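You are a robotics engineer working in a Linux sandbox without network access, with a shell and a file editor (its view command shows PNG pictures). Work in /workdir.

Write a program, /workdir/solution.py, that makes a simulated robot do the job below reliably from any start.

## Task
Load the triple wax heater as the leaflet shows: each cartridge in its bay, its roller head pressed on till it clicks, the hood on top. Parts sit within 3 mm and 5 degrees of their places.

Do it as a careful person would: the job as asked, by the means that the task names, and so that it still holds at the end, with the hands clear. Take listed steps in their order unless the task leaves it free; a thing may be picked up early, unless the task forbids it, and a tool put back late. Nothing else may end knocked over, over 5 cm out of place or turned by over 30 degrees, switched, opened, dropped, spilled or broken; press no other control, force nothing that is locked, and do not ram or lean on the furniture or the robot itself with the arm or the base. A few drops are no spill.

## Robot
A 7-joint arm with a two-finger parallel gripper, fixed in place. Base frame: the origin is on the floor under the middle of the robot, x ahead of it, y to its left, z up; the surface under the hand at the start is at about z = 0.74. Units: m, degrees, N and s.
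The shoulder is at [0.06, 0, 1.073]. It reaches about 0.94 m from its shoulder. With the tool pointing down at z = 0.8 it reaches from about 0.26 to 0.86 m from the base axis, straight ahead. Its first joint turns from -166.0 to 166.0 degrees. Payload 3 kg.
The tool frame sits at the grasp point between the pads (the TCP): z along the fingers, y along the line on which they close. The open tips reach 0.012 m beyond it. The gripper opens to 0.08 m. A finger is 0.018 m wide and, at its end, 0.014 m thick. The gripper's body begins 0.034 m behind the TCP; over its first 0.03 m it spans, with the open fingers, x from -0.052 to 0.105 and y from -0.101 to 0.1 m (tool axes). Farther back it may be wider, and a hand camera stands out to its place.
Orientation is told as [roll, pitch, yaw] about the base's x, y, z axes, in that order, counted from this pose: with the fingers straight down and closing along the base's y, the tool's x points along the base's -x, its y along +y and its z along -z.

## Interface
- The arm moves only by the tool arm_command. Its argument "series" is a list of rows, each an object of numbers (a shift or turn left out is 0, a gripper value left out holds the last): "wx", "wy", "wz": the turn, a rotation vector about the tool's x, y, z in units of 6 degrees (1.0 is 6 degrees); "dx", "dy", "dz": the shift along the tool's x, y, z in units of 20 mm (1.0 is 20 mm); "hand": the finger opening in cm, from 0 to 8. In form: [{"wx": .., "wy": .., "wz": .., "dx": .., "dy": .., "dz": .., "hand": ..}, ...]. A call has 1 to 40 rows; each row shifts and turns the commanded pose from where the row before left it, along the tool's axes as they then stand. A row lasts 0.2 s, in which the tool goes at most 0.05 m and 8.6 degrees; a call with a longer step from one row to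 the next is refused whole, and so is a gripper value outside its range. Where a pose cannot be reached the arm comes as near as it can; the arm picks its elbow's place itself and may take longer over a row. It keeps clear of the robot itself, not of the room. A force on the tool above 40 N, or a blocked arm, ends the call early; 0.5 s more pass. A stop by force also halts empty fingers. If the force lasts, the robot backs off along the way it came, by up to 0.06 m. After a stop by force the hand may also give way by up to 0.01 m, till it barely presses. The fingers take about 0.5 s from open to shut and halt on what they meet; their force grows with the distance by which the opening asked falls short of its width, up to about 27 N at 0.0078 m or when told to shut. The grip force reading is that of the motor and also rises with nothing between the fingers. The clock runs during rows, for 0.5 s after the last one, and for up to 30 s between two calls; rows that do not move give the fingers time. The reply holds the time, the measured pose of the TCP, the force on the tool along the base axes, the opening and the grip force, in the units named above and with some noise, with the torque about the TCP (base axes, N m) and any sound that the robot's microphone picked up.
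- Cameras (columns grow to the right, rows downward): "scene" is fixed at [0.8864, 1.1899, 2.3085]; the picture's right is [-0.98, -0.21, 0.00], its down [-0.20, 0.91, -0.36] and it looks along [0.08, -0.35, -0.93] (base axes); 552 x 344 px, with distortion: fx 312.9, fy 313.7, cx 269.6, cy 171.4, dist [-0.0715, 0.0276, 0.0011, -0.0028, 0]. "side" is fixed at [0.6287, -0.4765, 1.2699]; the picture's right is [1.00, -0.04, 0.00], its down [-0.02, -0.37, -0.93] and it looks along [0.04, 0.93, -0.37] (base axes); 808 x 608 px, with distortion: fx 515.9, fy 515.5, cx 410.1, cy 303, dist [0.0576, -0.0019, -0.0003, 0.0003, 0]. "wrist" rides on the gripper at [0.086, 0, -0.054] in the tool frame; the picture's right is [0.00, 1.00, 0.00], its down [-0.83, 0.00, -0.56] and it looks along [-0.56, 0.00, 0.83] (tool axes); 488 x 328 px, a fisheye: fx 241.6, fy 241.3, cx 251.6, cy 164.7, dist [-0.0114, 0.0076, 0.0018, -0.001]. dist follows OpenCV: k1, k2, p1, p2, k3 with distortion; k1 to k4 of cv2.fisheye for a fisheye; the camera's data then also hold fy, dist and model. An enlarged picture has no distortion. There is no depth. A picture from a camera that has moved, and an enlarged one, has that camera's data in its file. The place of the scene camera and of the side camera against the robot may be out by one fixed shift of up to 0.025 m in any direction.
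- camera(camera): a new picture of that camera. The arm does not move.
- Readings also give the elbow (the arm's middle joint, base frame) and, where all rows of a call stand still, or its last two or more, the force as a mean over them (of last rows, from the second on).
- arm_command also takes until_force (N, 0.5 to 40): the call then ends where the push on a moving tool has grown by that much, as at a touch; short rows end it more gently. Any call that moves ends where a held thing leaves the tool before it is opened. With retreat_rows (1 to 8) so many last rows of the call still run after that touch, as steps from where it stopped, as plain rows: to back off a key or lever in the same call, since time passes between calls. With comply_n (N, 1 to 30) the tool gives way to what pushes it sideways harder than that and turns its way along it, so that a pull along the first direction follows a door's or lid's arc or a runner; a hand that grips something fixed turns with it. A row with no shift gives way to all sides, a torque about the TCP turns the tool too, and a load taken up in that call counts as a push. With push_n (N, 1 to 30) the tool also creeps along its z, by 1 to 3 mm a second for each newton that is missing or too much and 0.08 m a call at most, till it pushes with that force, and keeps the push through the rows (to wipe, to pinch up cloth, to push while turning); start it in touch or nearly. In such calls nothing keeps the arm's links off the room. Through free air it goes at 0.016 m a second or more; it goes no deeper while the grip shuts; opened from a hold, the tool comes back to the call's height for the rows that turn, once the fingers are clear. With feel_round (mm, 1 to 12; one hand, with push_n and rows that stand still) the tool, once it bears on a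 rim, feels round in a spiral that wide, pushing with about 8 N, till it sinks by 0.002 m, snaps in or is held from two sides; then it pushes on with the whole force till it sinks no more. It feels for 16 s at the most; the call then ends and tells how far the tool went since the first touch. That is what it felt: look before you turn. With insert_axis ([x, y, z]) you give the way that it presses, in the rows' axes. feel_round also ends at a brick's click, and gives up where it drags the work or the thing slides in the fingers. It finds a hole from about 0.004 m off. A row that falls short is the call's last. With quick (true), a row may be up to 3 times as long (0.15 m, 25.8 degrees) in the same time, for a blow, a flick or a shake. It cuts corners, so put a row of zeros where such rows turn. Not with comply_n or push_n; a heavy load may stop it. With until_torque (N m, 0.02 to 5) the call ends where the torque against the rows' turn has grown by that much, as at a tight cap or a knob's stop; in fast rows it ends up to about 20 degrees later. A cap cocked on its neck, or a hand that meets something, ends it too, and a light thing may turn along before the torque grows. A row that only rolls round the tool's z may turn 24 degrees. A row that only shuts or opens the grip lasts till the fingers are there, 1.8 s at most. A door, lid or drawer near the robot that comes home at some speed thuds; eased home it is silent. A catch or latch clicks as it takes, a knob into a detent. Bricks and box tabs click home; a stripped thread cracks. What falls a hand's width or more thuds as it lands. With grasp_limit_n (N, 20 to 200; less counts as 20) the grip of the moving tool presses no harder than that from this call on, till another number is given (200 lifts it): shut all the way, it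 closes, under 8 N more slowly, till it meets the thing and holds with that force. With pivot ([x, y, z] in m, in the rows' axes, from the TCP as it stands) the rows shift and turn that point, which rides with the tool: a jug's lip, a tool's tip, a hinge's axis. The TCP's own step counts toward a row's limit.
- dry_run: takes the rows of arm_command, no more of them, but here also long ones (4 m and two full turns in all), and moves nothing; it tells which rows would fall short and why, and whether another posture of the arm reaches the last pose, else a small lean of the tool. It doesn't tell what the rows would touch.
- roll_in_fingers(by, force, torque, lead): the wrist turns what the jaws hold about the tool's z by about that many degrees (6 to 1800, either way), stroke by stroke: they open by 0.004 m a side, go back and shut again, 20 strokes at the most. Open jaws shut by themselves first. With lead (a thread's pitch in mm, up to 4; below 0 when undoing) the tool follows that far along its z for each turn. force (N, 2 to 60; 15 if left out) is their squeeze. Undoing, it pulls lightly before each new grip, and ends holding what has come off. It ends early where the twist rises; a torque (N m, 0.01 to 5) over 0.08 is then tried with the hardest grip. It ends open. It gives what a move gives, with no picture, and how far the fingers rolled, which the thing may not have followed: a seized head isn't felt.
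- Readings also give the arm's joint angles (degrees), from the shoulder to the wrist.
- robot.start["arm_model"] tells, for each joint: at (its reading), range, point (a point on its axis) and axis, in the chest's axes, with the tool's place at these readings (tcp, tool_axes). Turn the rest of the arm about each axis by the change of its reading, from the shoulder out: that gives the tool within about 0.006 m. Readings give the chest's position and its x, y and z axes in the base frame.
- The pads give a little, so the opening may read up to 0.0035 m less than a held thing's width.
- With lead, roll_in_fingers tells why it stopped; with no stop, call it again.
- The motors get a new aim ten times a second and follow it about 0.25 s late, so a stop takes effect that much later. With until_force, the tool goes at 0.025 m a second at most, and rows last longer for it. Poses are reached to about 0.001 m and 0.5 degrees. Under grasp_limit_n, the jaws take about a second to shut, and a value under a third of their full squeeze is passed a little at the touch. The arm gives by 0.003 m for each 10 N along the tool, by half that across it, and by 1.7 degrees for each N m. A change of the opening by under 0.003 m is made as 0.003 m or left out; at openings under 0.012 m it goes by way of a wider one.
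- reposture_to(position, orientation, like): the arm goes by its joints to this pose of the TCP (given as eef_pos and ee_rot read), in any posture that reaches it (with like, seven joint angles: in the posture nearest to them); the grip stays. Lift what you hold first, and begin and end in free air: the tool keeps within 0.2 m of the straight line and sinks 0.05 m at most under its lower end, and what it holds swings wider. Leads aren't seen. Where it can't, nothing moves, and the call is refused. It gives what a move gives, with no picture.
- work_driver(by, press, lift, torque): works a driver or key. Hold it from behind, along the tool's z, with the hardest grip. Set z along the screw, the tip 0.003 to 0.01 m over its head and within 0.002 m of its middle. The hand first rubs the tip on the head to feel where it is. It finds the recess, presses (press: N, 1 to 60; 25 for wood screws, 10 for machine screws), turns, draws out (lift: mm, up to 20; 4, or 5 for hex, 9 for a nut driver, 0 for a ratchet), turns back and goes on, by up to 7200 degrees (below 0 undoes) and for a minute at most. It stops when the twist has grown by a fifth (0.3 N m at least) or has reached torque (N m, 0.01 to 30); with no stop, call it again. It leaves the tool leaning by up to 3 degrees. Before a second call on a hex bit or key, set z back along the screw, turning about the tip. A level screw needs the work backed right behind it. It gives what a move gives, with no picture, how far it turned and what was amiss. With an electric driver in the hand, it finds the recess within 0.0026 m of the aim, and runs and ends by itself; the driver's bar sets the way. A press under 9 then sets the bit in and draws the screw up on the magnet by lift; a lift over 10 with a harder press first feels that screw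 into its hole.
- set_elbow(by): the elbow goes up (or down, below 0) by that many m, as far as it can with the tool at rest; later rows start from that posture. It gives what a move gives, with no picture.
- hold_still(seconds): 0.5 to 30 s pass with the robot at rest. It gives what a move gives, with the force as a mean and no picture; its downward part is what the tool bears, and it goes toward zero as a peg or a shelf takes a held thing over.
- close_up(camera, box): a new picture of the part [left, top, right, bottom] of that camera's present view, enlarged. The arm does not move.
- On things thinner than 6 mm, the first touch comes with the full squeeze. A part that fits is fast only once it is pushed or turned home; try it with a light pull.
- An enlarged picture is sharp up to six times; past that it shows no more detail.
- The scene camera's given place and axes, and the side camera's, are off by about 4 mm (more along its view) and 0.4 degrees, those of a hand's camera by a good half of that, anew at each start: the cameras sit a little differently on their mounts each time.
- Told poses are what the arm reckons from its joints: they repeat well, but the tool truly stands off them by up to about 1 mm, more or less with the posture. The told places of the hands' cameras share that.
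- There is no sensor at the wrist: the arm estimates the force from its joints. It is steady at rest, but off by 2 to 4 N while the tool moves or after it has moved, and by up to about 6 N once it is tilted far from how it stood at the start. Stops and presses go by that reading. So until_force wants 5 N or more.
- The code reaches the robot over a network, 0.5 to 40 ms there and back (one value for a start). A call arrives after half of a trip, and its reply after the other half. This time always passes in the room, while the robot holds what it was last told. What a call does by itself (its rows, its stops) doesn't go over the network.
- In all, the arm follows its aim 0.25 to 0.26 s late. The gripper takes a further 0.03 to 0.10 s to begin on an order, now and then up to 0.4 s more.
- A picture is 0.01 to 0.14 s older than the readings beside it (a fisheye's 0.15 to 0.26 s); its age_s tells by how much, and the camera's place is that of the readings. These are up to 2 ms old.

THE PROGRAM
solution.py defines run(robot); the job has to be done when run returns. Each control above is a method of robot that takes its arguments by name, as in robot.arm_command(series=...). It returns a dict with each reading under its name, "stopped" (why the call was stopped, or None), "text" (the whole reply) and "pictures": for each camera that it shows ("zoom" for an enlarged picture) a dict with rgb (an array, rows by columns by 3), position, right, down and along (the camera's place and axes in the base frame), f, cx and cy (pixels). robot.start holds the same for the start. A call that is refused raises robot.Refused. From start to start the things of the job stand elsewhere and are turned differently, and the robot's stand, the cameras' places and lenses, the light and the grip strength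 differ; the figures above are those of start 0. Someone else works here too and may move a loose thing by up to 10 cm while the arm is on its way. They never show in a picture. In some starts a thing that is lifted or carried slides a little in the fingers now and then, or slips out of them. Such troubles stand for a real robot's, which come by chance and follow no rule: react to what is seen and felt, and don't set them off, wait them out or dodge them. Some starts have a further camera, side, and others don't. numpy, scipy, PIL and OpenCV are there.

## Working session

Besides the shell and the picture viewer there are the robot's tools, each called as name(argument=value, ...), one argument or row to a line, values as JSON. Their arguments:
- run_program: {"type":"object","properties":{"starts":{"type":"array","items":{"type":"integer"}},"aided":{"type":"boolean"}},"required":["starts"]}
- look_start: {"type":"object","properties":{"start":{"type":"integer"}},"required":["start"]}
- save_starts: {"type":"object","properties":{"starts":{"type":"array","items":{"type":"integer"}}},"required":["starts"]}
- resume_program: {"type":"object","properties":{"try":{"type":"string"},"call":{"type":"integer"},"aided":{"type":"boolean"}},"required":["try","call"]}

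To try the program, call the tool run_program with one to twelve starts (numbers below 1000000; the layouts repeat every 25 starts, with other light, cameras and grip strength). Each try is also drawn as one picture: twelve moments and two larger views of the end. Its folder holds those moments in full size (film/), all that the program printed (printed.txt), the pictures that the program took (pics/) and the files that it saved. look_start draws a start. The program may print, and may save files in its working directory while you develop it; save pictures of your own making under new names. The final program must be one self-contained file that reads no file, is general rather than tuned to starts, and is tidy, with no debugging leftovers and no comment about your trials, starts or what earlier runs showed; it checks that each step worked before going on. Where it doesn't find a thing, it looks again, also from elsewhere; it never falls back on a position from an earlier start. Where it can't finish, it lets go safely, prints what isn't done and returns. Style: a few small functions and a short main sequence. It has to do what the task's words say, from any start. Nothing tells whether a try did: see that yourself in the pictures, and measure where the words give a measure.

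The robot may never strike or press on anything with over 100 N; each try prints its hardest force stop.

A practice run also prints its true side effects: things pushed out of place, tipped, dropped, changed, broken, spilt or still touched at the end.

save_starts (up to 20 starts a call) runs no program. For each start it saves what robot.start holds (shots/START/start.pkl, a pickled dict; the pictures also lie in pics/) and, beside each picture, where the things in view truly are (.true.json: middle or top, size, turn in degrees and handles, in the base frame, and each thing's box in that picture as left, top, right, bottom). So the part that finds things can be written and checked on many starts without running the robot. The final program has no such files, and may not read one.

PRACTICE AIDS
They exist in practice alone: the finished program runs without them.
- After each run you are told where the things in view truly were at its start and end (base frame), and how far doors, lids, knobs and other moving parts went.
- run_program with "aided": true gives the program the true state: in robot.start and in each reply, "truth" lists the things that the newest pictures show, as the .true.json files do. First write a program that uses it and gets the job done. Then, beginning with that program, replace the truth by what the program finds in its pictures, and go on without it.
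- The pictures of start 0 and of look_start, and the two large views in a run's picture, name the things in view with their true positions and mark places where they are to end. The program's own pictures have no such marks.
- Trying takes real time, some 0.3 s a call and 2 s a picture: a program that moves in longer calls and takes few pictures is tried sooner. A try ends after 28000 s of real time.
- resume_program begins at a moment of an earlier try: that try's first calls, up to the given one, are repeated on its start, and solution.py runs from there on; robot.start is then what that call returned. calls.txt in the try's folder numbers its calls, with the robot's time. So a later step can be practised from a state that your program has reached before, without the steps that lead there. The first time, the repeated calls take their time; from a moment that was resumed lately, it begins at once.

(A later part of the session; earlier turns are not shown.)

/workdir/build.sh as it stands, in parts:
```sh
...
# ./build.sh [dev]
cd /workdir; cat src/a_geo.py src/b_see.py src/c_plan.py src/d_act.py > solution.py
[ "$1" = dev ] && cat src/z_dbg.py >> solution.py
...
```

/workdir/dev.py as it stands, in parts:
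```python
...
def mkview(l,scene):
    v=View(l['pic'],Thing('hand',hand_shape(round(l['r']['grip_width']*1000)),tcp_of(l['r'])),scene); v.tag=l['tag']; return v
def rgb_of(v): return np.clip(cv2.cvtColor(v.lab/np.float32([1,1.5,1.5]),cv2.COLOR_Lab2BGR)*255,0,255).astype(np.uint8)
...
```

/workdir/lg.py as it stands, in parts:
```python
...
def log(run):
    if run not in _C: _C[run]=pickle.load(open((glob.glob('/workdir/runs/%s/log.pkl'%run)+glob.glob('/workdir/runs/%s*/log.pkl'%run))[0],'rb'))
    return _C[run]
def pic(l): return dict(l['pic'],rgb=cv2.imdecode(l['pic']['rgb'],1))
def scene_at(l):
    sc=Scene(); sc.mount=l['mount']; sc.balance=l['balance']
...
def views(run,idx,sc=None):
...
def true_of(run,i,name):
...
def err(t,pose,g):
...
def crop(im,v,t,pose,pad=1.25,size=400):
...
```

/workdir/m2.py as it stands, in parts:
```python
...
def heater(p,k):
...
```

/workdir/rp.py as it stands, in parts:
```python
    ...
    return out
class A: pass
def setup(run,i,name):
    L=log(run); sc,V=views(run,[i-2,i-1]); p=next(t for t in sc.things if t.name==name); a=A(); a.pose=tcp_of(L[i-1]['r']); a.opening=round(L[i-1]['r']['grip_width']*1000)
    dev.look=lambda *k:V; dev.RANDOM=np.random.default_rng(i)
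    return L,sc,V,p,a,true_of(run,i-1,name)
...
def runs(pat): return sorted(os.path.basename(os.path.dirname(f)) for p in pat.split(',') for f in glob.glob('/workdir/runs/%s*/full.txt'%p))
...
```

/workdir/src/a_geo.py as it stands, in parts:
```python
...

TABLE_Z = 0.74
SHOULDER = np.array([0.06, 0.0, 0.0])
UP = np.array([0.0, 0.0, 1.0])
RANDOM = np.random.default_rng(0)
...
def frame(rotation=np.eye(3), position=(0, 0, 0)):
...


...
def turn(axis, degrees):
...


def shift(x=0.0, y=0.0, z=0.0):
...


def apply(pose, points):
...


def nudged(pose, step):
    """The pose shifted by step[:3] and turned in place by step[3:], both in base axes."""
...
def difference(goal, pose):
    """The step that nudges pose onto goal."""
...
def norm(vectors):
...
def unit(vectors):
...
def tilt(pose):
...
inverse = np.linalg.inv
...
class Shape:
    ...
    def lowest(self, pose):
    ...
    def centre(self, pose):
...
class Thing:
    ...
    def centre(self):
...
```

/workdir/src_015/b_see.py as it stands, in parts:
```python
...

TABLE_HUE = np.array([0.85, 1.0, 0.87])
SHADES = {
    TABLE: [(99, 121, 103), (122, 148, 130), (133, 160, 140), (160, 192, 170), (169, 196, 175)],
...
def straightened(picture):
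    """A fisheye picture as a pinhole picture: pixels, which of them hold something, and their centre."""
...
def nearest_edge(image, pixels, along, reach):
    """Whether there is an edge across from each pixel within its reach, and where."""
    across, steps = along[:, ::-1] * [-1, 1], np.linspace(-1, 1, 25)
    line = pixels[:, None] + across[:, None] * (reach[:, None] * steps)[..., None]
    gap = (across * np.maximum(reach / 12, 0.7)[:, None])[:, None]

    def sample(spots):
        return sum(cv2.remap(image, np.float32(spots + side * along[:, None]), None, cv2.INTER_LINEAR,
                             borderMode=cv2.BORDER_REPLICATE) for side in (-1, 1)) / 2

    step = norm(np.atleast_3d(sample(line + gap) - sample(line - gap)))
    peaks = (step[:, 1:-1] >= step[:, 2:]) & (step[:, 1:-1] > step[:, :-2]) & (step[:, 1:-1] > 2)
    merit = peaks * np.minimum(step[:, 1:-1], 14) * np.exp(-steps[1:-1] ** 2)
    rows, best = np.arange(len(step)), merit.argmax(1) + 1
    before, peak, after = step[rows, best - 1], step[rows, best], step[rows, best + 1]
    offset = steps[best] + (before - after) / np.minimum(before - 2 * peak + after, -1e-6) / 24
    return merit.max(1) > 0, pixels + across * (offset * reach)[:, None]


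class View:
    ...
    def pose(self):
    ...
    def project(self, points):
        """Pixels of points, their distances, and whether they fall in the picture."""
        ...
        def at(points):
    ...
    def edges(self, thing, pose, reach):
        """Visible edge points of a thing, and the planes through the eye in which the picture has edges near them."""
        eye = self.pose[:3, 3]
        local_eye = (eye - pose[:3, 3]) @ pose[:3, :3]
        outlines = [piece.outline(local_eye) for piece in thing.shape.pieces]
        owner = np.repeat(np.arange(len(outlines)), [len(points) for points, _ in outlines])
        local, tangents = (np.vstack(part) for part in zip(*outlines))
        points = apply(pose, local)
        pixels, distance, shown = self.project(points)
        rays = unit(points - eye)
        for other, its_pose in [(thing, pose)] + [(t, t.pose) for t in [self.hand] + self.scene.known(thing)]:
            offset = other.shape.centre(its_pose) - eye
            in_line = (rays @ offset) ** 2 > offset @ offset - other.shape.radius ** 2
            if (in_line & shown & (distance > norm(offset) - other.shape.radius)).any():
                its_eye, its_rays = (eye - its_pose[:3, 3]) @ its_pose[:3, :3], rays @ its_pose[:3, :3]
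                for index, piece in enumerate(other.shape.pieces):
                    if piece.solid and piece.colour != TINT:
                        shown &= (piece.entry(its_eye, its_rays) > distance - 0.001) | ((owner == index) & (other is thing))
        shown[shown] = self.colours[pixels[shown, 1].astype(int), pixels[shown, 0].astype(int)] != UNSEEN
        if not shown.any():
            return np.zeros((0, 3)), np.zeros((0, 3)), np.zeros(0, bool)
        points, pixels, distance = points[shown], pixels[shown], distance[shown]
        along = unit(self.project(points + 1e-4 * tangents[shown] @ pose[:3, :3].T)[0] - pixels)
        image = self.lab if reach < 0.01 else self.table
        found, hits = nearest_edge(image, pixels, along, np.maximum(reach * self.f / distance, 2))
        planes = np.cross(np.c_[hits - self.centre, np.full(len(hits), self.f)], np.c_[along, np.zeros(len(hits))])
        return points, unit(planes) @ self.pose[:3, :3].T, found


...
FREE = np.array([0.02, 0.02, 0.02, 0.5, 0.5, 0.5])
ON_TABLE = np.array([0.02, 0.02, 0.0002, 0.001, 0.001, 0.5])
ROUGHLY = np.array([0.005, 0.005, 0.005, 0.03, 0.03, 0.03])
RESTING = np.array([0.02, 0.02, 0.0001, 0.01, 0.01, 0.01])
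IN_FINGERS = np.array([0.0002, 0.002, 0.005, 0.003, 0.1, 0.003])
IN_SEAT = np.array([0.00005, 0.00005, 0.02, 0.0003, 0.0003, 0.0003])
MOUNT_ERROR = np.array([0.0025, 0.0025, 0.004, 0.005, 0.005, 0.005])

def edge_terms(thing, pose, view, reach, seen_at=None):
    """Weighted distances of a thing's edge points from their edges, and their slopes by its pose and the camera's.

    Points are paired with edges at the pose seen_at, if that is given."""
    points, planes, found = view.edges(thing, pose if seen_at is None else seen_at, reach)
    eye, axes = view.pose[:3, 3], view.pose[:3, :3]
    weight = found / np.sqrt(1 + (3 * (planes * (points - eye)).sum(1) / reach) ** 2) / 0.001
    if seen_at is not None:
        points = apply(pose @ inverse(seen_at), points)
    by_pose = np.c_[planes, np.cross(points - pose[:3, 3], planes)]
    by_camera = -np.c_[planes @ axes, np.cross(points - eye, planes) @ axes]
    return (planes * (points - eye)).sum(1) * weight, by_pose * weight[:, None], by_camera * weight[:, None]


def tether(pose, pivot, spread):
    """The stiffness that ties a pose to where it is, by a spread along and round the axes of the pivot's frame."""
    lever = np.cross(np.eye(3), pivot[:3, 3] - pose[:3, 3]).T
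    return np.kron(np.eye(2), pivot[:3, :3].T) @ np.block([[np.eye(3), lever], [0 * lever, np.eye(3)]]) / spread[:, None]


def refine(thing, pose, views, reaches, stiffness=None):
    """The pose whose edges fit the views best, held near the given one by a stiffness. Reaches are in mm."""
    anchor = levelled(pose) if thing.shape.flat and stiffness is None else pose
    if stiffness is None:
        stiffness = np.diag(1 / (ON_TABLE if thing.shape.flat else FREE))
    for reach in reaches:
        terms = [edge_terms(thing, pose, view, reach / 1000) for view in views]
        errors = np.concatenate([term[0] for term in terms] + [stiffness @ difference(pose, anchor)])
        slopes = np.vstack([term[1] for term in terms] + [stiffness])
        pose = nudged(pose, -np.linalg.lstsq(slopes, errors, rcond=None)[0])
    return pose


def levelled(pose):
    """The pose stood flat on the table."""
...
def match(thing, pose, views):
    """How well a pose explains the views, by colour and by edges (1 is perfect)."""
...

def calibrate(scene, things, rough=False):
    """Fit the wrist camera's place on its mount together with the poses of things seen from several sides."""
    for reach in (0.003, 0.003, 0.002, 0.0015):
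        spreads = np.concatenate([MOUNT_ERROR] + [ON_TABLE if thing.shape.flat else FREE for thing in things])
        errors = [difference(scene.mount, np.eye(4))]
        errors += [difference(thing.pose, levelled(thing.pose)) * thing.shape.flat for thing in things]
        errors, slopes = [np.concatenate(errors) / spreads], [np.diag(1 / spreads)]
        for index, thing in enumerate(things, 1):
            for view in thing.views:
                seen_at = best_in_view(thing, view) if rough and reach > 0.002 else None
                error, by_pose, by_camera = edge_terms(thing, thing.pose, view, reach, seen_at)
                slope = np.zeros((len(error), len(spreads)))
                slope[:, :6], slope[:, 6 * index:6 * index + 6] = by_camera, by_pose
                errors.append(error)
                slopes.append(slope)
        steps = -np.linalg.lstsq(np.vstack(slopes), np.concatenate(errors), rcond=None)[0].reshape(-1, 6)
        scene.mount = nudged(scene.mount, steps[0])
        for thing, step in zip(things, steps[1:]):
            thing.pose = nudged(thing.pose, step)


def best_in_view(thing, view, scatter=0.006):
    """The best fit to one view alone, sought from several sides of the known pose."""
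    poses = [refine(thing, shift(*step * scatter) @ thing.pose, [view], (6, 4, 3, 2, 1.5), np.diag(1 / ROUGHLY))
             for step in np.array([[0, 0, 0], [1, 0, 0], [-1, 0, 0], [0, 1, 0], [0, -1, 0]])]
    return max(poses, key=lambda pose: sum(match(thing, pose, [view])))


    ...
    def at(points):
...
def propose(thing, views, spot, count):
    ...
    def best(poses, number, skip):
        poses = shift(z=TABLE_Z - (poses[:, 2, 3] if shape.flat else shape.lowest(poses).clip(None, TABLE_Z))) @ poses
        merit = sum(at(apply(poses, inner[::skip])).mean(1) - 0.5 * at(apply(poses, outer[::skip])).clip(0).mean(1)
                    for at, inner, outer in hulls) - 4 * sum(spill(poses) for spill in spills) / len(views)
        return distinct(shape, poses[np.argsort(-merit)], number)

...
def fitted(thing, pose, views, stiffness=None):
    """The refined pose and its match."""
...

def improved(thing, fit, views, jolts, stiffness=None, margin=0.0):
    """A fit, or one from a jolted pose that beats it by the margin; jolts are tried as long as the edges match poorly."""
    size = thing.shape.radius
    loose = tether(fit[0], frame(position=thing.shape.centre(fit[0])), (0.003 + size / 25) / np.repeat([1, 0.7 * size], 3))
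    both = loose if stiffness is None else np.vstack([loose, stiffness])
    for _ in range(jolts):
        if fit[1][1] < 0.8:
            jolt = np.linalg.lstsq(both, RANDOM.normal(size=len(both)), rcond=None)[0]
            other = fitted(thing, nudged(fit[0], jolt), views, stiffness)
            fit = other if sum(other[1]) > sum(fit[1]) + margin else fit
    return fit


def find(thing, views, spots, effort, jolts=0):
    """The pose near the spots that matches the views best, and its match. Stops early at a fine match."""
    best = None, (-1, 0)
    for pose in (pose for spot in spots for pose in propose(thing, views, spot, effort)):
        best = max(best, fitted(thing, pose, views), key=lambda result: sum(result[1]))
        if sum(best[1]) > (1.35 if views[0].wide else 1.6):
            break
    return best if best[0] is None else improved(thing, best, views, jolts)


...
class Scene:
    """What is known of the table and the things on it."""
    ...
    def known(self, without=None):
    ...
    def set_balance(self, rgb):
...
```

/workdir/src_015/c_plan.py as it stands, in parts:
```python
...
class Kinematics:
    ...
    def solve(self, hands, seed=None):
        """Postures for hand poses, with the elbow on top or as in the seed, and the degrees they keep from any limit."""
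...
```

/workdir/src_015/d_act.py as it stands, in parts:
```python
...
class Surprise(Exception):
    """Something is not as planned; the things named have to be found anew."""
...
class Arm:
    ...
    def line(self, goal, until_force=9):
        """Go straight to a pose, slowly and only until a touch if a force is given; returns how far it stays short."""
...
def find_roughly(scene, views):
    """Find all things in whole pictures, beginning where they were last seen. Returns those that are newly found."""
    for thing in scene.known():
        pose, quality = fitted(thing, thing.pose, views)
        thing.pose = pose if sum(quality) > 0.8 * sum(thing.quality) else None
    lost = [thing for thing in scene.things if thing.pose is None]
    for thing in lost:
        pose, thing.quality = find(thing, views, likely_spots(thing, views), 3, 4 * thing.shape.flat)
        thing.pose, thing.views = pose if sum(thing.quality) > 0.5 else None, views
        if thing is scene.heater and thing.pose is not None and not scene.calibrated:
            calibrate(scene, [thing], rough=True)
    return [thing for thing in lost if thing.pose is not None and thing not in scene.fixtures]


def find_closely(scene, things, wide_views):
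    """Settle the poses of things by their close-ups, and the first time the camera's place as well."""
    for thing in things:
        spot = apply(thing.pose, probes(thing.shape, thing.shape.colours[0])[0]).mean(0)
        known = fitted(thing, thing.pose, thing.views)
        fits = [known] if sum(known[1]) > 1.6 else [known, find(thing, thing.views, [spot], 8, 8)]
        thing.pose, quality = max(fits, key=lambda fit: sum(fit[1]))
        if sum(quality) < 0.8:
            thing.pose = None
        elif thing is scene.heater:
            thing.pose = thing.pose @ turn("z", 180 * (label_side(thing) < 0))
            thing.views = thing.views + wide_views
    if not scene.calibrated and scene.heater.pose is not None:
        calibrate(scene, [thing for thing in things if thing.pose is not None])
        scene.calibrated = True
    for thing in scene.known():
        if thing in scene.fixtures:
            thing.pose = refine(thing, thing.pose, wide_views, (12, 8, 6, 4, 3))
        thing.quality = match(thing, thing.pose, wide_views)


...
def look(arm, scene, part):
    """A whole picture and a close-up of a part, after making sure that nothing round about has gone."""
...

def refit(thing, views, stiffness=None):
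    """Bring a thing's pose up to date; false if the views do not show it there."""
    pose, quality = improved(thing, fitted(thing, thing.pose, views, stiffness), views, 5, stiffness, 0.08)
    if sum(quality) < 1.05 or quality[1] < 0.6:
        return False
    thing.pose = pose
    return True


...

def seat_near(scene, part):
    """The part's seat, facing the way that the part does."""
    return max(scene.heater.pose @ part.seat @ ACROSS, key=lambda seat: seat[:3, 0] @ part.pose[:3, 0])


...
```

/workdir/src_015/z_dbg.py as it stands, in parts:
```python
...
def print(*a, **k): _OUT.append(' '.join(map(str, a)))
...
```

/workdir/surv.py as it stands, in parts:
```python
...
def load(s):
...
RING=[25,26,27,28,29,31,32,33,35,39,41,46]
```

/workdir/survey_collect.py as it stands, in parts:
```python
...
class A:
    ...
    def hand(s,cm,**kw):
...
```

View /workdir/v/a.png

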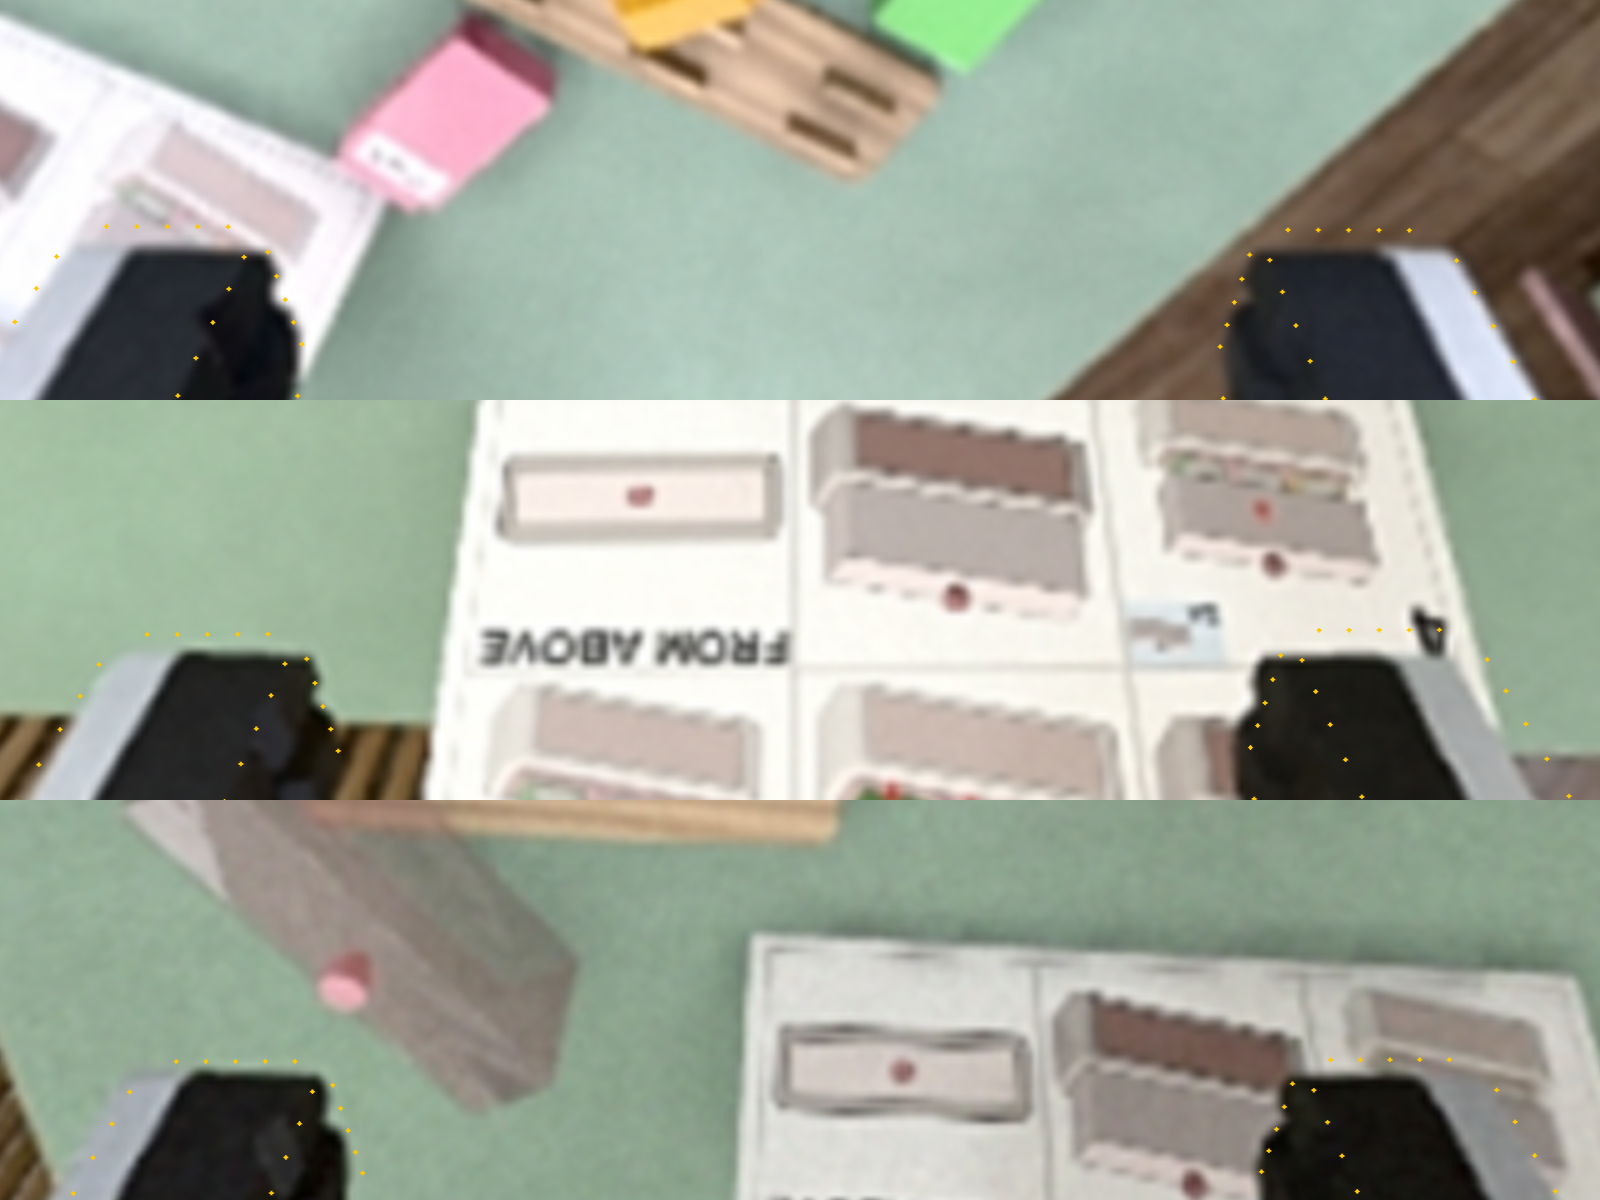

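```bash
cd /workdir && cat surv.py | head -40; cat > t10.py <<'E'
from rp import *
tiles=[]
for run in runs('015'):
    L=log(run); sc,V=views(run,[1],scene_at(L[30])); v=V[0]; im=cv2.cvtColor(straightened(pic(L[1]))[0],cv2.COLOR_RGB2BGR)
    row=[]
    for side in (-1,1):
        # rectify the plane x=+8.5 mm: columns y 30..70, rows z 20..-20
        y,z=np.meshgrid(side*np.linspace(.030,.070,400)[::side],np.linspace(.020,-.020,400))
        P=v.project(apply(v.hand.pose,np.stack([y*0+.0085,y,z],-1).reshape(-1,3)))[0].reshape(400,400,2).astype(np.float32)
        o=cv2.remap(im,P,None,cv2.INTER_CUBIC); o=((o/255.)**0.6*255).astype(np.uint8)
        for k in range(0,400,50): o[k,::4]=o[::4,k]=(0,200,255)
        row.append(o)
    tiles.append(np.hstack(row))
cv2.imwrite('v/a.png',np.vstack([np.hstack(tiles[:2]),np.hstack(tiles[2:])]))
E
python3 t10.py
```

```text
import pickle,glob
def load(s):
    d='runs/%s_start%d'%('010' if s<12 else '011' if s<24 else '012' if s==24 else '013',s)
    return pickle.load(open(d+'/log.pkl','rb'))
RING=[25,26,27,28,29,31,32,33,35,39,41,46]
```

View /workdir/v/a.png

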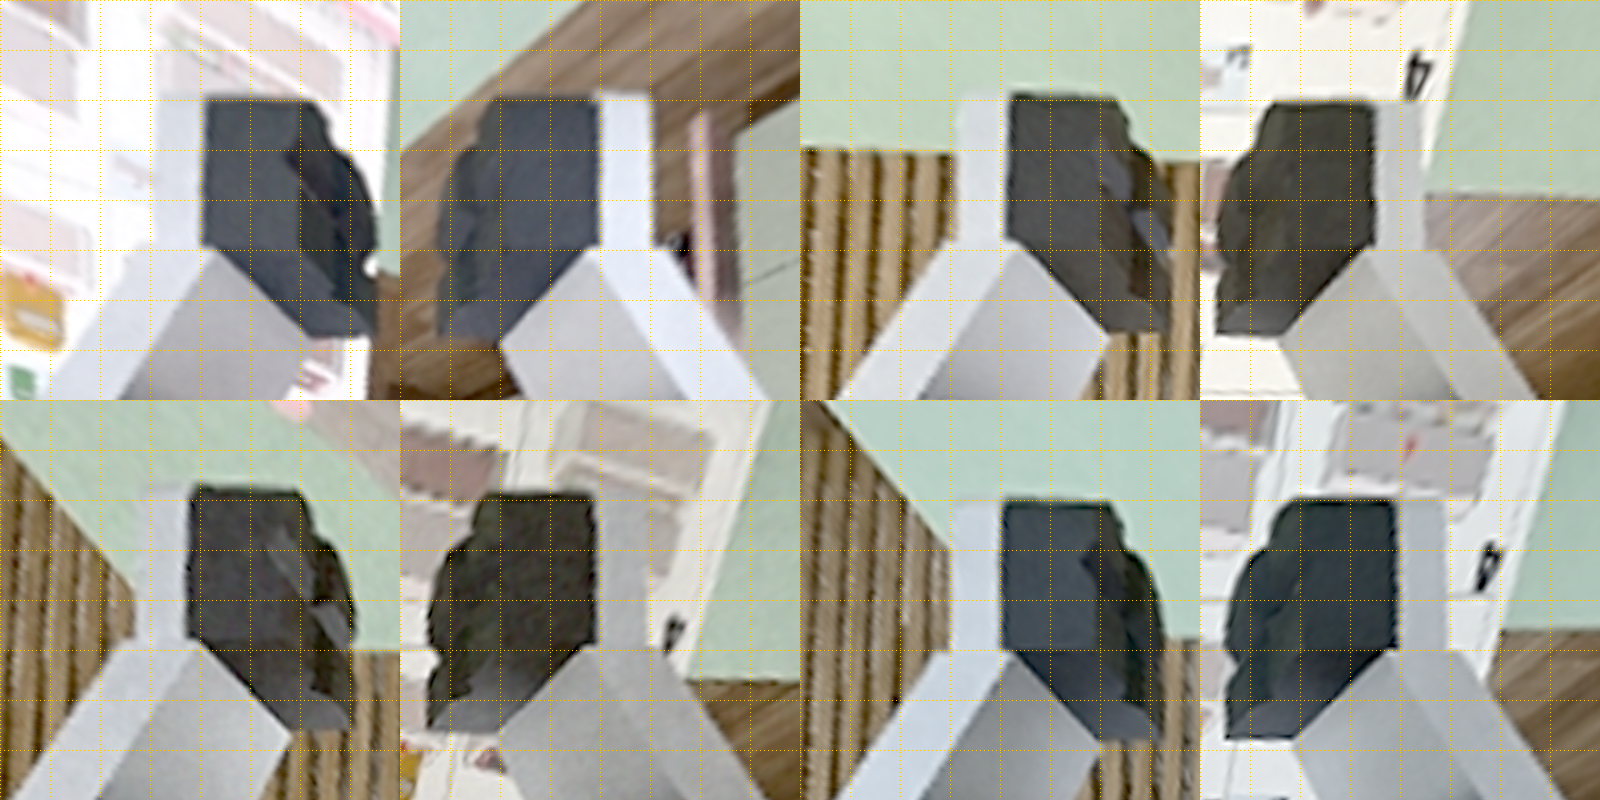

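```bash
cd /workdir && cat t_see.py && python3 - <<'E'
p='src/b_see.py'; s=open(p).read()
s=s.replace('''        points, pixels, distance = points[shown], pixels[shown], distance[shown]
        along = unit(self.project(points + 1e-4 * tangents[shown] @ pose[:3, :3].T)[0] - pixels)
        image = self.lab if reach < 0.01 else self.table
        found, hits = nearest_edge(image, pixels, along, np.maximum(reach * self.f / distance, 2))
''','''        return self.paired(points[shown], tangents[shown] @ pose[:3, :3].T, reach, self.lab if reach < 0.01 else self.table)

    def pad_edges(self, reach):
        """The like for the black pads of the wide open fingers."""
        sides = [apply(self.hand.pose, PAD_OUTLINE * [1, side, 1] / 1000) for side in (-1, 1)]
        lines = [np.linspace(a, b, 9) for corners in sides for a, b in zip(corners, corners[1:])]
        points, tangents = np.vstack([line[2:-2] for line in lines]), np.vstack([np.diff(line, axis=0)[3:] for line in lines])
        return self.paired(points, unit(tangents), reach, self.lab[..., 0].clip(None, 50))

    def paired(self, points, tangents, reach, image):
        pixels, distance, _ = self.project(points)
        along = unit(self.project(points + 1e-4 * tangents)[0] - pixels)
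        found, hits = nearest_edge(image, pixels, along, np.maximum(reach * self.f / distance, 2))
''')
s=s.replace('''TABLE_HUE = np.array([0.85, 1.0, 0.87])
''','''PAD_OUTLINE = np.array([[8.5, 39, 10.3], [8.5, 49.6, 10.3], [8.5, 49.6, -3.7], [8.5, 39, -14]])
TABLE_HUE = np.array([0.85, 1.0, 0.87])
''')
open(p,'w').write(s)
E
cat > t11.py <<'E'
from rp import *
from surv import RING
# mean offsets of the pad's three edges, over starts with their survey mounts
def offs(V):
    out=[]
    for v in V:
        P,N,ok=v.pad_edges(0.003); eye=v.pose[:3,3]; R=v.hand.pose[:3,:3]
        n=N@R; e=(N*(P-eye)).sum(1); m=n[:,1:]; d=-(e/ (m**2).sum(1))[:,None]*m*1e3; d[:15,0]*=-1; d[~ok]=np.nan
        out.append(d.reshape(2,3,5,2))
    return np.nanmedian(np.array(out),(0,3))
R=[]
for run in runs('015'):
    L=log(run); sc,V=views(run,[0,1,2,3],scene_at(L[30])); R.append(offs(V))
for s in RING:
    f=pickle.load(open('fits/%d.pkl'%s,'rb')); sc=Scene(); sc.mount=f['mount']; Ls=[l for l in load(s) if l['pic'].get('model')=='fisheye'][:4]; sc.set_balance(Ls[0]['pic']['rgb'])
    R.append(offs([mkview(l,sc) for l in Ls]))
R=np.array(R); np.set_printoptions(precision=2,suppress=True,linewidth=150); print(R.reshape(len(R),-1)); print(R.mean((0,1)), R.std(0).mean(0))
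E
python3 t11.py
```

```text
import os; os.environ['OMP_NUM_THREADS']=os.environ['OPENBLAS_NUM_THREADS']='1'
from dev import *
cv2.setNumThreads(1)
def err(t,T):
    g=truth_of(T,t.name)
    if g is None or t.pose is None: return None
    c=t.pose@np.r_[0,0,g['size'][2]/2,1]; yaw=np.degrees(np.arctan2(t.pose[1,0],t.pose[0,0])); m=360 if t.name=='heater' else 180
    return norm(c[:3]-g['centre'])*1e3,(yaw-g['yaw']+m/2)%m-m/2,tilt(t.pose)-g['tilt']
def one(s):
    L=load(s); S=[l for l in L if l['tag']=='survey']; sc=Scene(); sc.set_balance(S[0]['pic']['rgb']); T=truths(s); t0=time.time(); out=[]
    V=[mkview(l,sc) for l in S]; sc.map_table(V); M={}
    for t in sc.things:
        t.pose,M[t]=find(t,V,likely_spots(t,V),3,4*t.shape.flat); e=err(t,T)
        if t is sc.heater: t.views=V; calibrate(sc,[t],True); out.append(str(np.round(difference(sc.mount,np.eye(4))*np.repeat([1e3,57.3],3),1)))
        if e and e[0]>15 or sum(M[t])<1.0: out.append('c:%s %s m %.2f %.2f'%(t.name,e and np.round(e),*M[t]))
    t1=time.time(); parts=[t for t in sc.things if t not in sc.fixtures]
    for t in parts:
        t.views=[mkview(l,sc) for l in L if l['tag']==truth_of(T,t.name)['name']]
        t.pose,M[t]=find(t,t.views,[apply(t.pose,probes(t.shape,t.shape.colours[0])[0]).mean(0)],8,8)
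        if t is sc.heater:
            q=label_side(t); out.append('L%.2f'%q); t.pose=t.pose@turn('z',180*(q<0))
    sc.heater.views+=V; calibrate(sc,parts)
    for t in sc.fixtures: t.pose=refine(t,t.pose,V,(12,8,6,4,3)); out.append('%.2f'%match(t,t.pose,V)[1])
    t2=time.time()
    for t in parts:
        M[t]=match(t,t.pose,t.views); e=err(t,T); g=truth_of(T,t.name)
        if e[0]>3 or (abs(e[1])>3 and not(t in sc.cartridges and g['size'] and abs(t.pose[2,0])>.9)) or abs(e[2])>3 or sum(M[t])<1.2: out.append('F:%s %s m %.2f %.2f'%(t.name,np.round(e,1),*M[t]))
    print(s,'t %.0f %.0f'%(t1-t0,t2-t1),'mount',np.round(difference(sc.mount,np.eye(4))*np.repeat([1e3,57.3],3),1),'med %.1f'%np.median([err(t,T)[0] for t in parts]),' | '.join(out),flush=True)
    pickle.dump(dict(poses={t.name:t.pose for t in sc.things},mount=sc.mount,outline=sc.outline,M={t.name:M[t] for t in M},err={t.name:err(t,T) for t in sc.things}),open('fits/%d.pkl'%s,'wb'))
    cv2.imwrite('fits/%d.png'%s,draw(V[1],sc.things)[30:400])
    mont([cv2.resize(draw(v,[t]),None,fx=.6,fy=.6,interpolation=cv2.INTER_AREA) for t in parts for v in t.views[:2]],4,'fits/z%d.png'%s)
if __name__=='__main__':
    from multiprocessing import Pool
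    os.makedirs('fits',exist_ok=True); Pool(2).map(one,eval(sys.argv[1]),1)
[[ 0.   -0.33 -0.22 -0.   -0.08  0.08 -0.   -0.12  0.21 -0.    0.39 -0.4 ]
 [ 0.   -0.12 -0.45 -0.   -0.25  0.25 -0.   -0.63 -2.41 -0.05 -0.94  0.95]
 [-0.    0.87  1.75 -0.03  0.49 -0.5   0.    0.66  0.03 -0.   -0.15  0.15]
 [-0.   -0.31  0.29 -0.    0.49 -0.51  0.   -0.16  0.13 -0.    0.27 -0.28]
 [ 0.    0.55  0.46 -0.    0.1  -0.11  0.    0.23 -0.09 -0.   -0.02  0.02]
 [ 0.   -1.67 -0.36 -0.    0.57 -0.59 -0.   -1.78 -1.56 -0.02  0.17 -0.17]
 [-0.    2.22  1.13 -0.01 -0.51  0.52  0.    2.28  1.54 -0.02  0.19 -0.2 ]
 [-0.   -1.75 -1.07 -0.01  0.2  -0.2   0.   -1.62 -0.45 -0.    0.58 -0.61]
 [-0.   -0.3   0.33 -0.    0.3  -0.32  0.   -0.38 -0.91 -0.01 -0.44  0.45]
 [-0.    0.37  0.67 -0.    0.4  -0.41  0.    1.25  0.9  -0.01  0.25 -0.26]
 [-0.    0.26  1.38 -0.02  0.79 -0.82  0.    0.27 -0.75 -0.01 -0.2   0.2 ]
 [ 0.   -0.78 -0.17 -0.    0.24 -0.25 -0.   -0.55 -1.39 -0.02 -0.33  0.34]
 [-0.   -1.98 -0.74 -0.    0.55 -0.57  0.   -1.99 -1.14 -0.01  0.36 -0.37]
 [-0.    1.24  0.45 -0.   -0.47  0.48  0.    1.61  0.77 -0.01 -0.34  0.34]
 [-0.   -1.18 -1.46 -0.02 -0.13  0.13  0.   -0.98  0.09 -0.    0.61 -0.64]
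 [ 0.    0.24  0.77 -0.01  0.43 -0.45  0.    0.44 -0.95 -0.01 -0.4   0.4 ]]
[[-0.   -0.13]
 [-0.1  -0.01]
 [ 0.1  -0.1 ]] [[0.   1.13]
 [0.92 0.01]
 [0.39 0.4 ]]
```

```bash
cd /workdir && python3 - <<'E'
p='src/b_see.py'; s=open(p).read()
old=s[s.index('def edge_terms'):s.index('def tether')]
new='''def edge_terms(edges, view, reach, pose, moved=np.eye(4)):
    """Weighted distances of points (once moved) from their edges, and their slopes by their thing's pose and the camera's."""
    points, planes, found = edges
    eye, axes = view.pose[:3, 3], view.pose[:3, :3]
    weight = found / np.sqrt(1 + (3 * (planes * (points - eye)).sum(1) / reach) ** 2) / 0.001
    points = apply(moved, points)
    by_pose = np.c_[planes, np.cross(points - pose[:3, 3], planes)]
    by_camera = -np.c_[planes @ axes, np.cross(points - eye, planes) @ axes]
    return (planes * (points - eye)).sum(1) * weight, by_pose * weight[:, None], by_camera * weight[:, None]


'''
s=s.replace(old,new)
s=s.replace('''    for reach in reaches:
        terms = [edge_terms(thing, pose, view, reach / 1000) for view in views]
''','''    for reach in np.array(reaches) / 1000:
        terms = [edge_terms(view.edges(thing, pose, reach), view, reach, pose) for view in views]
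''')
old=s[s.index('def calibrate'):s.index('def best_in_view')]
new='''def calibrate(scene, things, wide_views=()):
    """Fit the wrist camera's place on its mount together with the poses of things seen from several sides.

    With whole pictures it is also held to the finger pads that they show; without, it may still be far out."""
    for reach in (0.003, 0.003, 0.002, 0.0015):
        spreads = np.concatenate([MOUNT_ERROR] + [ON_TABLE if thing.shape.flat else FREE for thing in things])
        errors = [difference(scene.mount, np.eye(4))]
        errors += [difference(thing.pose, levelled(thing.pose)) * thing.shape.flat for thing in things]
        errors, slopes = [np.concatenate(errors) / spreads], [np.diag(1 / spreads)]
        for view in wide_views:
            error, _, by_camera = edge_terms(view.pad_edges(reach), view, reach, view.hand.pose)
            errors.append(8 * error)
            slopes.append(8 * np.pad(by_camera, ((0, 0), (0, len(spreads) - 6))))
        for index, thing in enumerate(things, 1):
            for view in thing.views:
                seen_at = best_in_view(thing, view) if reach > 0.002 and not wide_views else thing.pose
                edges, moved = view.edges(thing, seen_at, reach), thing.pose @ inverse(seen_at)
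                error, by_pose, by_camera = edge_terms(edges, view, reach, thing.pose, moved)
                errors.append(error)
                slopes.append(np.zeros((len(error), len(spreads))))
                slopes[-1][:, :6], slopes[-1][:, 6 * index:6 * index + 6] = by_camera, by_pose
        steps = -np.linalg.lstsq(np.vstack(slopes), np.concatenate(errors), rcond=None)[0].reshape(-1, 6)
        scene.mount = nudged(scene.mount, steps[0])
        for thing, step in zip(things, steps[1:]):
            thing.pose = nudged(thing.pose, step)


'''
s=s.replace(old,new)
open(p,'w').write(s)
p='src/d_act.py'; s=open(p).read()
s=s.replace("calibrate(scene, [thing], rough=True)","calibrate(scene, [thing])")
s=s.replace("calibrate(scene, [thing for thing in things if thing.pose is not None])","calibrate(scene, [thing for thing in things if thing.pose is not None], wide_views)")
open(p,'w').write(s)
E
cat >> rp.py <<'E'
E
cat > t12.py <<'E'
from rp import *
def recal(run):
    L=log(run); n=next(i for i in range(5,len(L)) if L[i]['tag']=='camera'); sc,V=views(run,list(range(n)),scene_at(L[n])); W=V[:4]
    things=[t for t in sc.known() if t not in sc.fixtures]
    for t in things: t.views=[]
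    for v in V[4:]: max(things,key=lambda t:unit(t.centre-v.pose[:3,3])@v.pose[:3,2]).views.append(v)
    sc.heater.views+=W; m0=sc.mount
    G={t:true_of(run,n,t.name) for t in things}
    e0=np.array([err(t,t.pose,G[t]) for t in things]); calibrate(sc,things,W); e1=np.array([err(t,t.pose,G[t]) for t in things])
    f=lambda m:np.round(difference(m,np.eye(4))*np.repeat([1e3,57.3],3),2)
    print(run,f(m0),f(sc.mount),'rms %.2f -> %.2f'%(np.sqrt((e0[:,:3]**2).sum(1).mean()),np.sqrt((e1[:,:3]**2).sum(1).mean())),e0[:,:3].mean(0).round(1),e1[:,:3].mean(0).round(1))
    return sc.mount
if __name__=='__main__': pickle.dump({r:recal(r) for r in runs('015')},open('fits/mounts.pkl','wb'))
E
python3 t12.py
```

```text
015_start1 [ 2.58  0.93  1.66 -0.28  0.07 -0.23] [ 2.18  0.62  1.93 -0.38  0.12 -0.21] rms 1.34 -> 1.44 [-0.7  0.5  0.7] [-0.6  0.5  0.9]
015_start2 [-0.33  1.34  0.81  0.18  0.12  0.17] [ 0.91 -0.09 -1.32 -0.07 -0.04  0.18] rms 3.43 -> 3.53 [0.  2.7 0.1] [-0.1  2.7  0.4]
015_start3 [-1.61 -2.59 -0.38 -0.32 -0.05  0.09] [-0.57 -1.49  0.68 -0.24 -0.19  0.05] rms 2.65 -> 2.63 [0.9 1.8 0.7] [0.9 1.7 1. ]
015_start4 [-2.73 -0.33  0.15 -0.03 -0.04  0.13] [-2.63 -0.37  0.95 -0.08  0.02  0.18] rms 0.82 -> 1.35 [0.4 0.2 0.5] [0.2 0.6 0.1]
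```

```bash
cd /workdir && python3 - <<'E'
p='src/b_see.py'; s=open(p).read()
old=s[s.index('def improved'):s.index('def find(')]
new='''def merit(fit):
    """Among poses that lie close together, edges tell more than colours."""
    return 0.5 * fit[1][0] + fit[1][1]


def improved(thing, pose, views, jolts, stiffness=None):
    """The fit from a pose, or a clearly better one from a jolted pose; jolts are tried until the edges match well."""
    size = thing.shape.radius
    loose = tether(pose, frame(position=thing.shape.centre(pose)), (0.003 + size / 25) / np.repeat([1, 0.7 * size], 3))
    best = first = fitted(thing, pose, views, stiffness)
    for count in range(jolts):
        if best[1][1] < 0.88:
            jolt = np.linalg.solve(loose if stiffness is None else stiffness, RANDOM.normal(size=6))
            other = fitted(thing, nudged(pose if count % 2 else best[0], jolt), views, stiffness)
            best = other if merit(other) > max(merit(best), merit(first) + 0.03) else best
    return best


'''
s=s.replace(old,new)
s=s.replace("improved(thing, best, views, jolts)","improved(thing, best[0], views, jolts)")
s=s.replace('''RESTING = np.array([0.02, 0.02, 0.0001, 0.01, 0.01, 0.01])
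IN_FINGERS = np.array([0.0002, 0.002, 0.005, 0.003, 0.1, 0.003])
IN_SEAT = np.array([0.00005, 0.00005, 0.02, 0.0003, 0.0003, 0.0003])''','''RESTING = np.array([0.005, 0.005, 0.0001, 0.001, 0.001, 0.05])
IN_FINGERS = np.array([0.005, 0.001, 0.005, 0.02, 0.1, 0.005])
IN_SEAT = np.array([0.00005, 0.00005, 0.004, 0.0003, 0.0003, 0.0003])''')
s=s.replace("        merit = sum(at(apply","        score = sum(at(apply").replace("poses[np.argsort(-merit)]","poses[np.argsort(-score)]")
s=s.replace("    merit = peaks *","    score = peaks *").replace("merit.argmax(1) + 1","score.argmax(1) + 1").replace("return merit.max(1) > 0","return score.max(1) > 0")
open(p,'w').write(s)
p='src/d_act.py'; s=open(p).read()
old=s[s.index('def refit'):s.index('def seat_near')]
new='''def accept(thing, fit):
    """Bring a thing's pose up to date by a fit to close views, provided that they do show it there."""
    if sum(fit[1]) < 1.05 or fit[1][1] < 0.6:
        raise Surprise(f"the {thing.name} is not as expected", thing)
    thing.pose = fit[0]


def look_at_loose(arm, scene, part):
    """Measure a loose part. One view tells its distance poorly, so it is held to the table or a board if it fits there."""
    views = look(arm, scene, part)
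    free = improved(part, part.pose, views, 8)
    on_board = part.shape.lowest(part.pose) + part.shape.lowest(free[0]) > 2 * TABLE_Z + BOARD
    pose = levelled(part.pose) if tilt(part.pose) < 12 else free[0]
    pose = shift(z=TABLE_Z + BOARD * on_board - part.shape.lowest(pose)) @ pose
    resting = improved(part, pose, views, 16, tether(pose, frame(position=part.shape.centre(pose)), RESTING))
    accept(part, resting if merit(resting) > merit(free) - 0.06 else free)


def look_at_held(arm, scene, move):
    """Measure how the held part sits in the fingers, and the heater if it is to go there."""
    part, hand = move.part, arm.pose
    part.pose = hand @ inverse(move.grasp)
    views = look(arm, scene, part)
    accept(part, improved(part, part.pose, views, 25, tether(part.pose, hand, IN_FINGERS)))
    move.grasp = inverse(part.pose) @ hand
    if move.seats:
        accept(scene.heater, improved(scene.heater, scene.heater.pose, views, 3))
        move.goal = seat_near(scene, part)


'''
s=s.replace(old,new)
open(p,'w').write(s)
p='src/a_geo.py'; s=open(p).read()
s=s.replace("TABLE_Z = 0.74\n","TABLE_Z, BOARD = 0.74, 0.009\n")
open(p,'w').write(s)
p='rp.py'; s=open(p).read()
s=s.replace("    dev.look=","    sc.mount=MOUNTS.get(run,sc.mount); dev.look=").replace("class A: pass","class A: pass\nMOUNTS=pickle.load(open('/workdir/fits/mounts.pkl','rb')) if not os.environ.get('OLD') else {}")
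open(p,'w').write(s)
E
THR=2 python3 rp.py 015 loose; OLD=1 THR=9 python3 rp.py 015 loose; THR=2 python3 rp.py 015 held;  OLD=1 THR=9 python3 rp.py 015 held
```

```text
015_start2 L120 hood t0 [ 0.4  2.2 -1.  -0.3  0. ] q0.58 0.88 0.3s 
015_start2 L128 hood t0 [-0.4  1.7 -1.  -0.2  0. ] q0.57 0.90 0.3s 
62 median |d| 0.84 90% 1.61 max 2.45 tilt90 0.7 max 1.1 cpu 0.8
62 median |d| 1.02 90% 2.41 max 4.93 tilt90 0.79 max 3.1 cpu 0.8
015_start1 L42 rose cartridge t0 [-0.8 -0.7  2.6  0.6  1.4] q0.77 0.91 0.3s 
015_start2 L81 wide head t6 [-1.6  0.3  0.7  0.9 -2.7] q0.66 0.78 2.5s 
015_start3 L109 hood t0 [-0.1  1.2 -1.6  0.5  0.4] q0.74 0.82 4.9s 
015_start4 L69 wide head t2 [ 2.  -0.5  0.8  0.1 -0.9] q0.55 0.78 2.1s 
015_start4 L77 narrow head t100 [ 0.1 -0.4 -0.4 -2.3  1.2] q0.88 0.93 0.2s 
015_start4 L113 hood t0 [-1.4 -1.3 -0.5 -0.   2.3] q0.63 0.80 4.8s 
85 median |d| 1.03 90% 1.75 max 2.81 tilt90 0.96 max 2.7 cpu 0.9
85 median |d| 1.57 90% 3.17 max 4.35 tilt90 1.06 max 2.6 cpu 1.0
```

```bash
cd /workdir && cat > t13.py <<'E'
from rp import *
tiles=[]
for run in runs('015')[:3]:
    L=log(run); sc,V=views(run,[0,1,2,3],scene_at(L[30])); b=thing(sc,'cartridge board')
    g=true_of(run,len(L)-1,b.name); print(g); true=shift(*g['centre'][:2],TABLE_Z)@turn('z',g['yaw'])
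    V=sorted(V,key=lambda v:norm(v.pose[:3,3]-b.centre))[:2]
    tiles.append(np.hstack([crop(rgb_of(v),v,b,pose,1.2,400) for v in V for pose in (b.pose,true)]))
    print(match(b,b.pose,V),match(b,true,V))
cv2.imwrite('v/a.png',np.vstack(tiles))
E
python3 t13.py
```

```text
{'name': 'cartridge board', 'centre': [0.272, 0.732, 0.752], 'size': [0.25, 0.08, 0.025], 'yaw': -45.0, 'tilt': 0, 'foot_top_z': [0.74, 0.765]}
(np.float64(0.4299100115230692), np.float64(0.3795055355730483)) (np.float64(0.6914421591498243), np.float64(0.4729783142748468))
{'name': 'cartridge board', 'centre': [0.61, 0.375, 0.752], 'size': [0.25, 0.08, 0.025], 'yaw': -90.0, 'tilt': 0, 'foot_top_z': [0.74, 0.765]}
(np.float64(0.5879612836831849), np.float64(0.45385392769303534)) (np.float64(0.6238954882948503), np.float64(0.4228262957024633))
{'name': 'cartridge board', 'centre': [0.202, 0.803, 0.752], 'size': [0.25, 0.08, 0.025], 'yaw': -45.0, 'tilt': 0, 'foot_top_z': [0.74, 0.765]}
(np.float64(0.6383160049745445), np.float64(0.48060932259715666)) (np.float64(0.6639241396707741), np.float64(0.5575651146825438))
```

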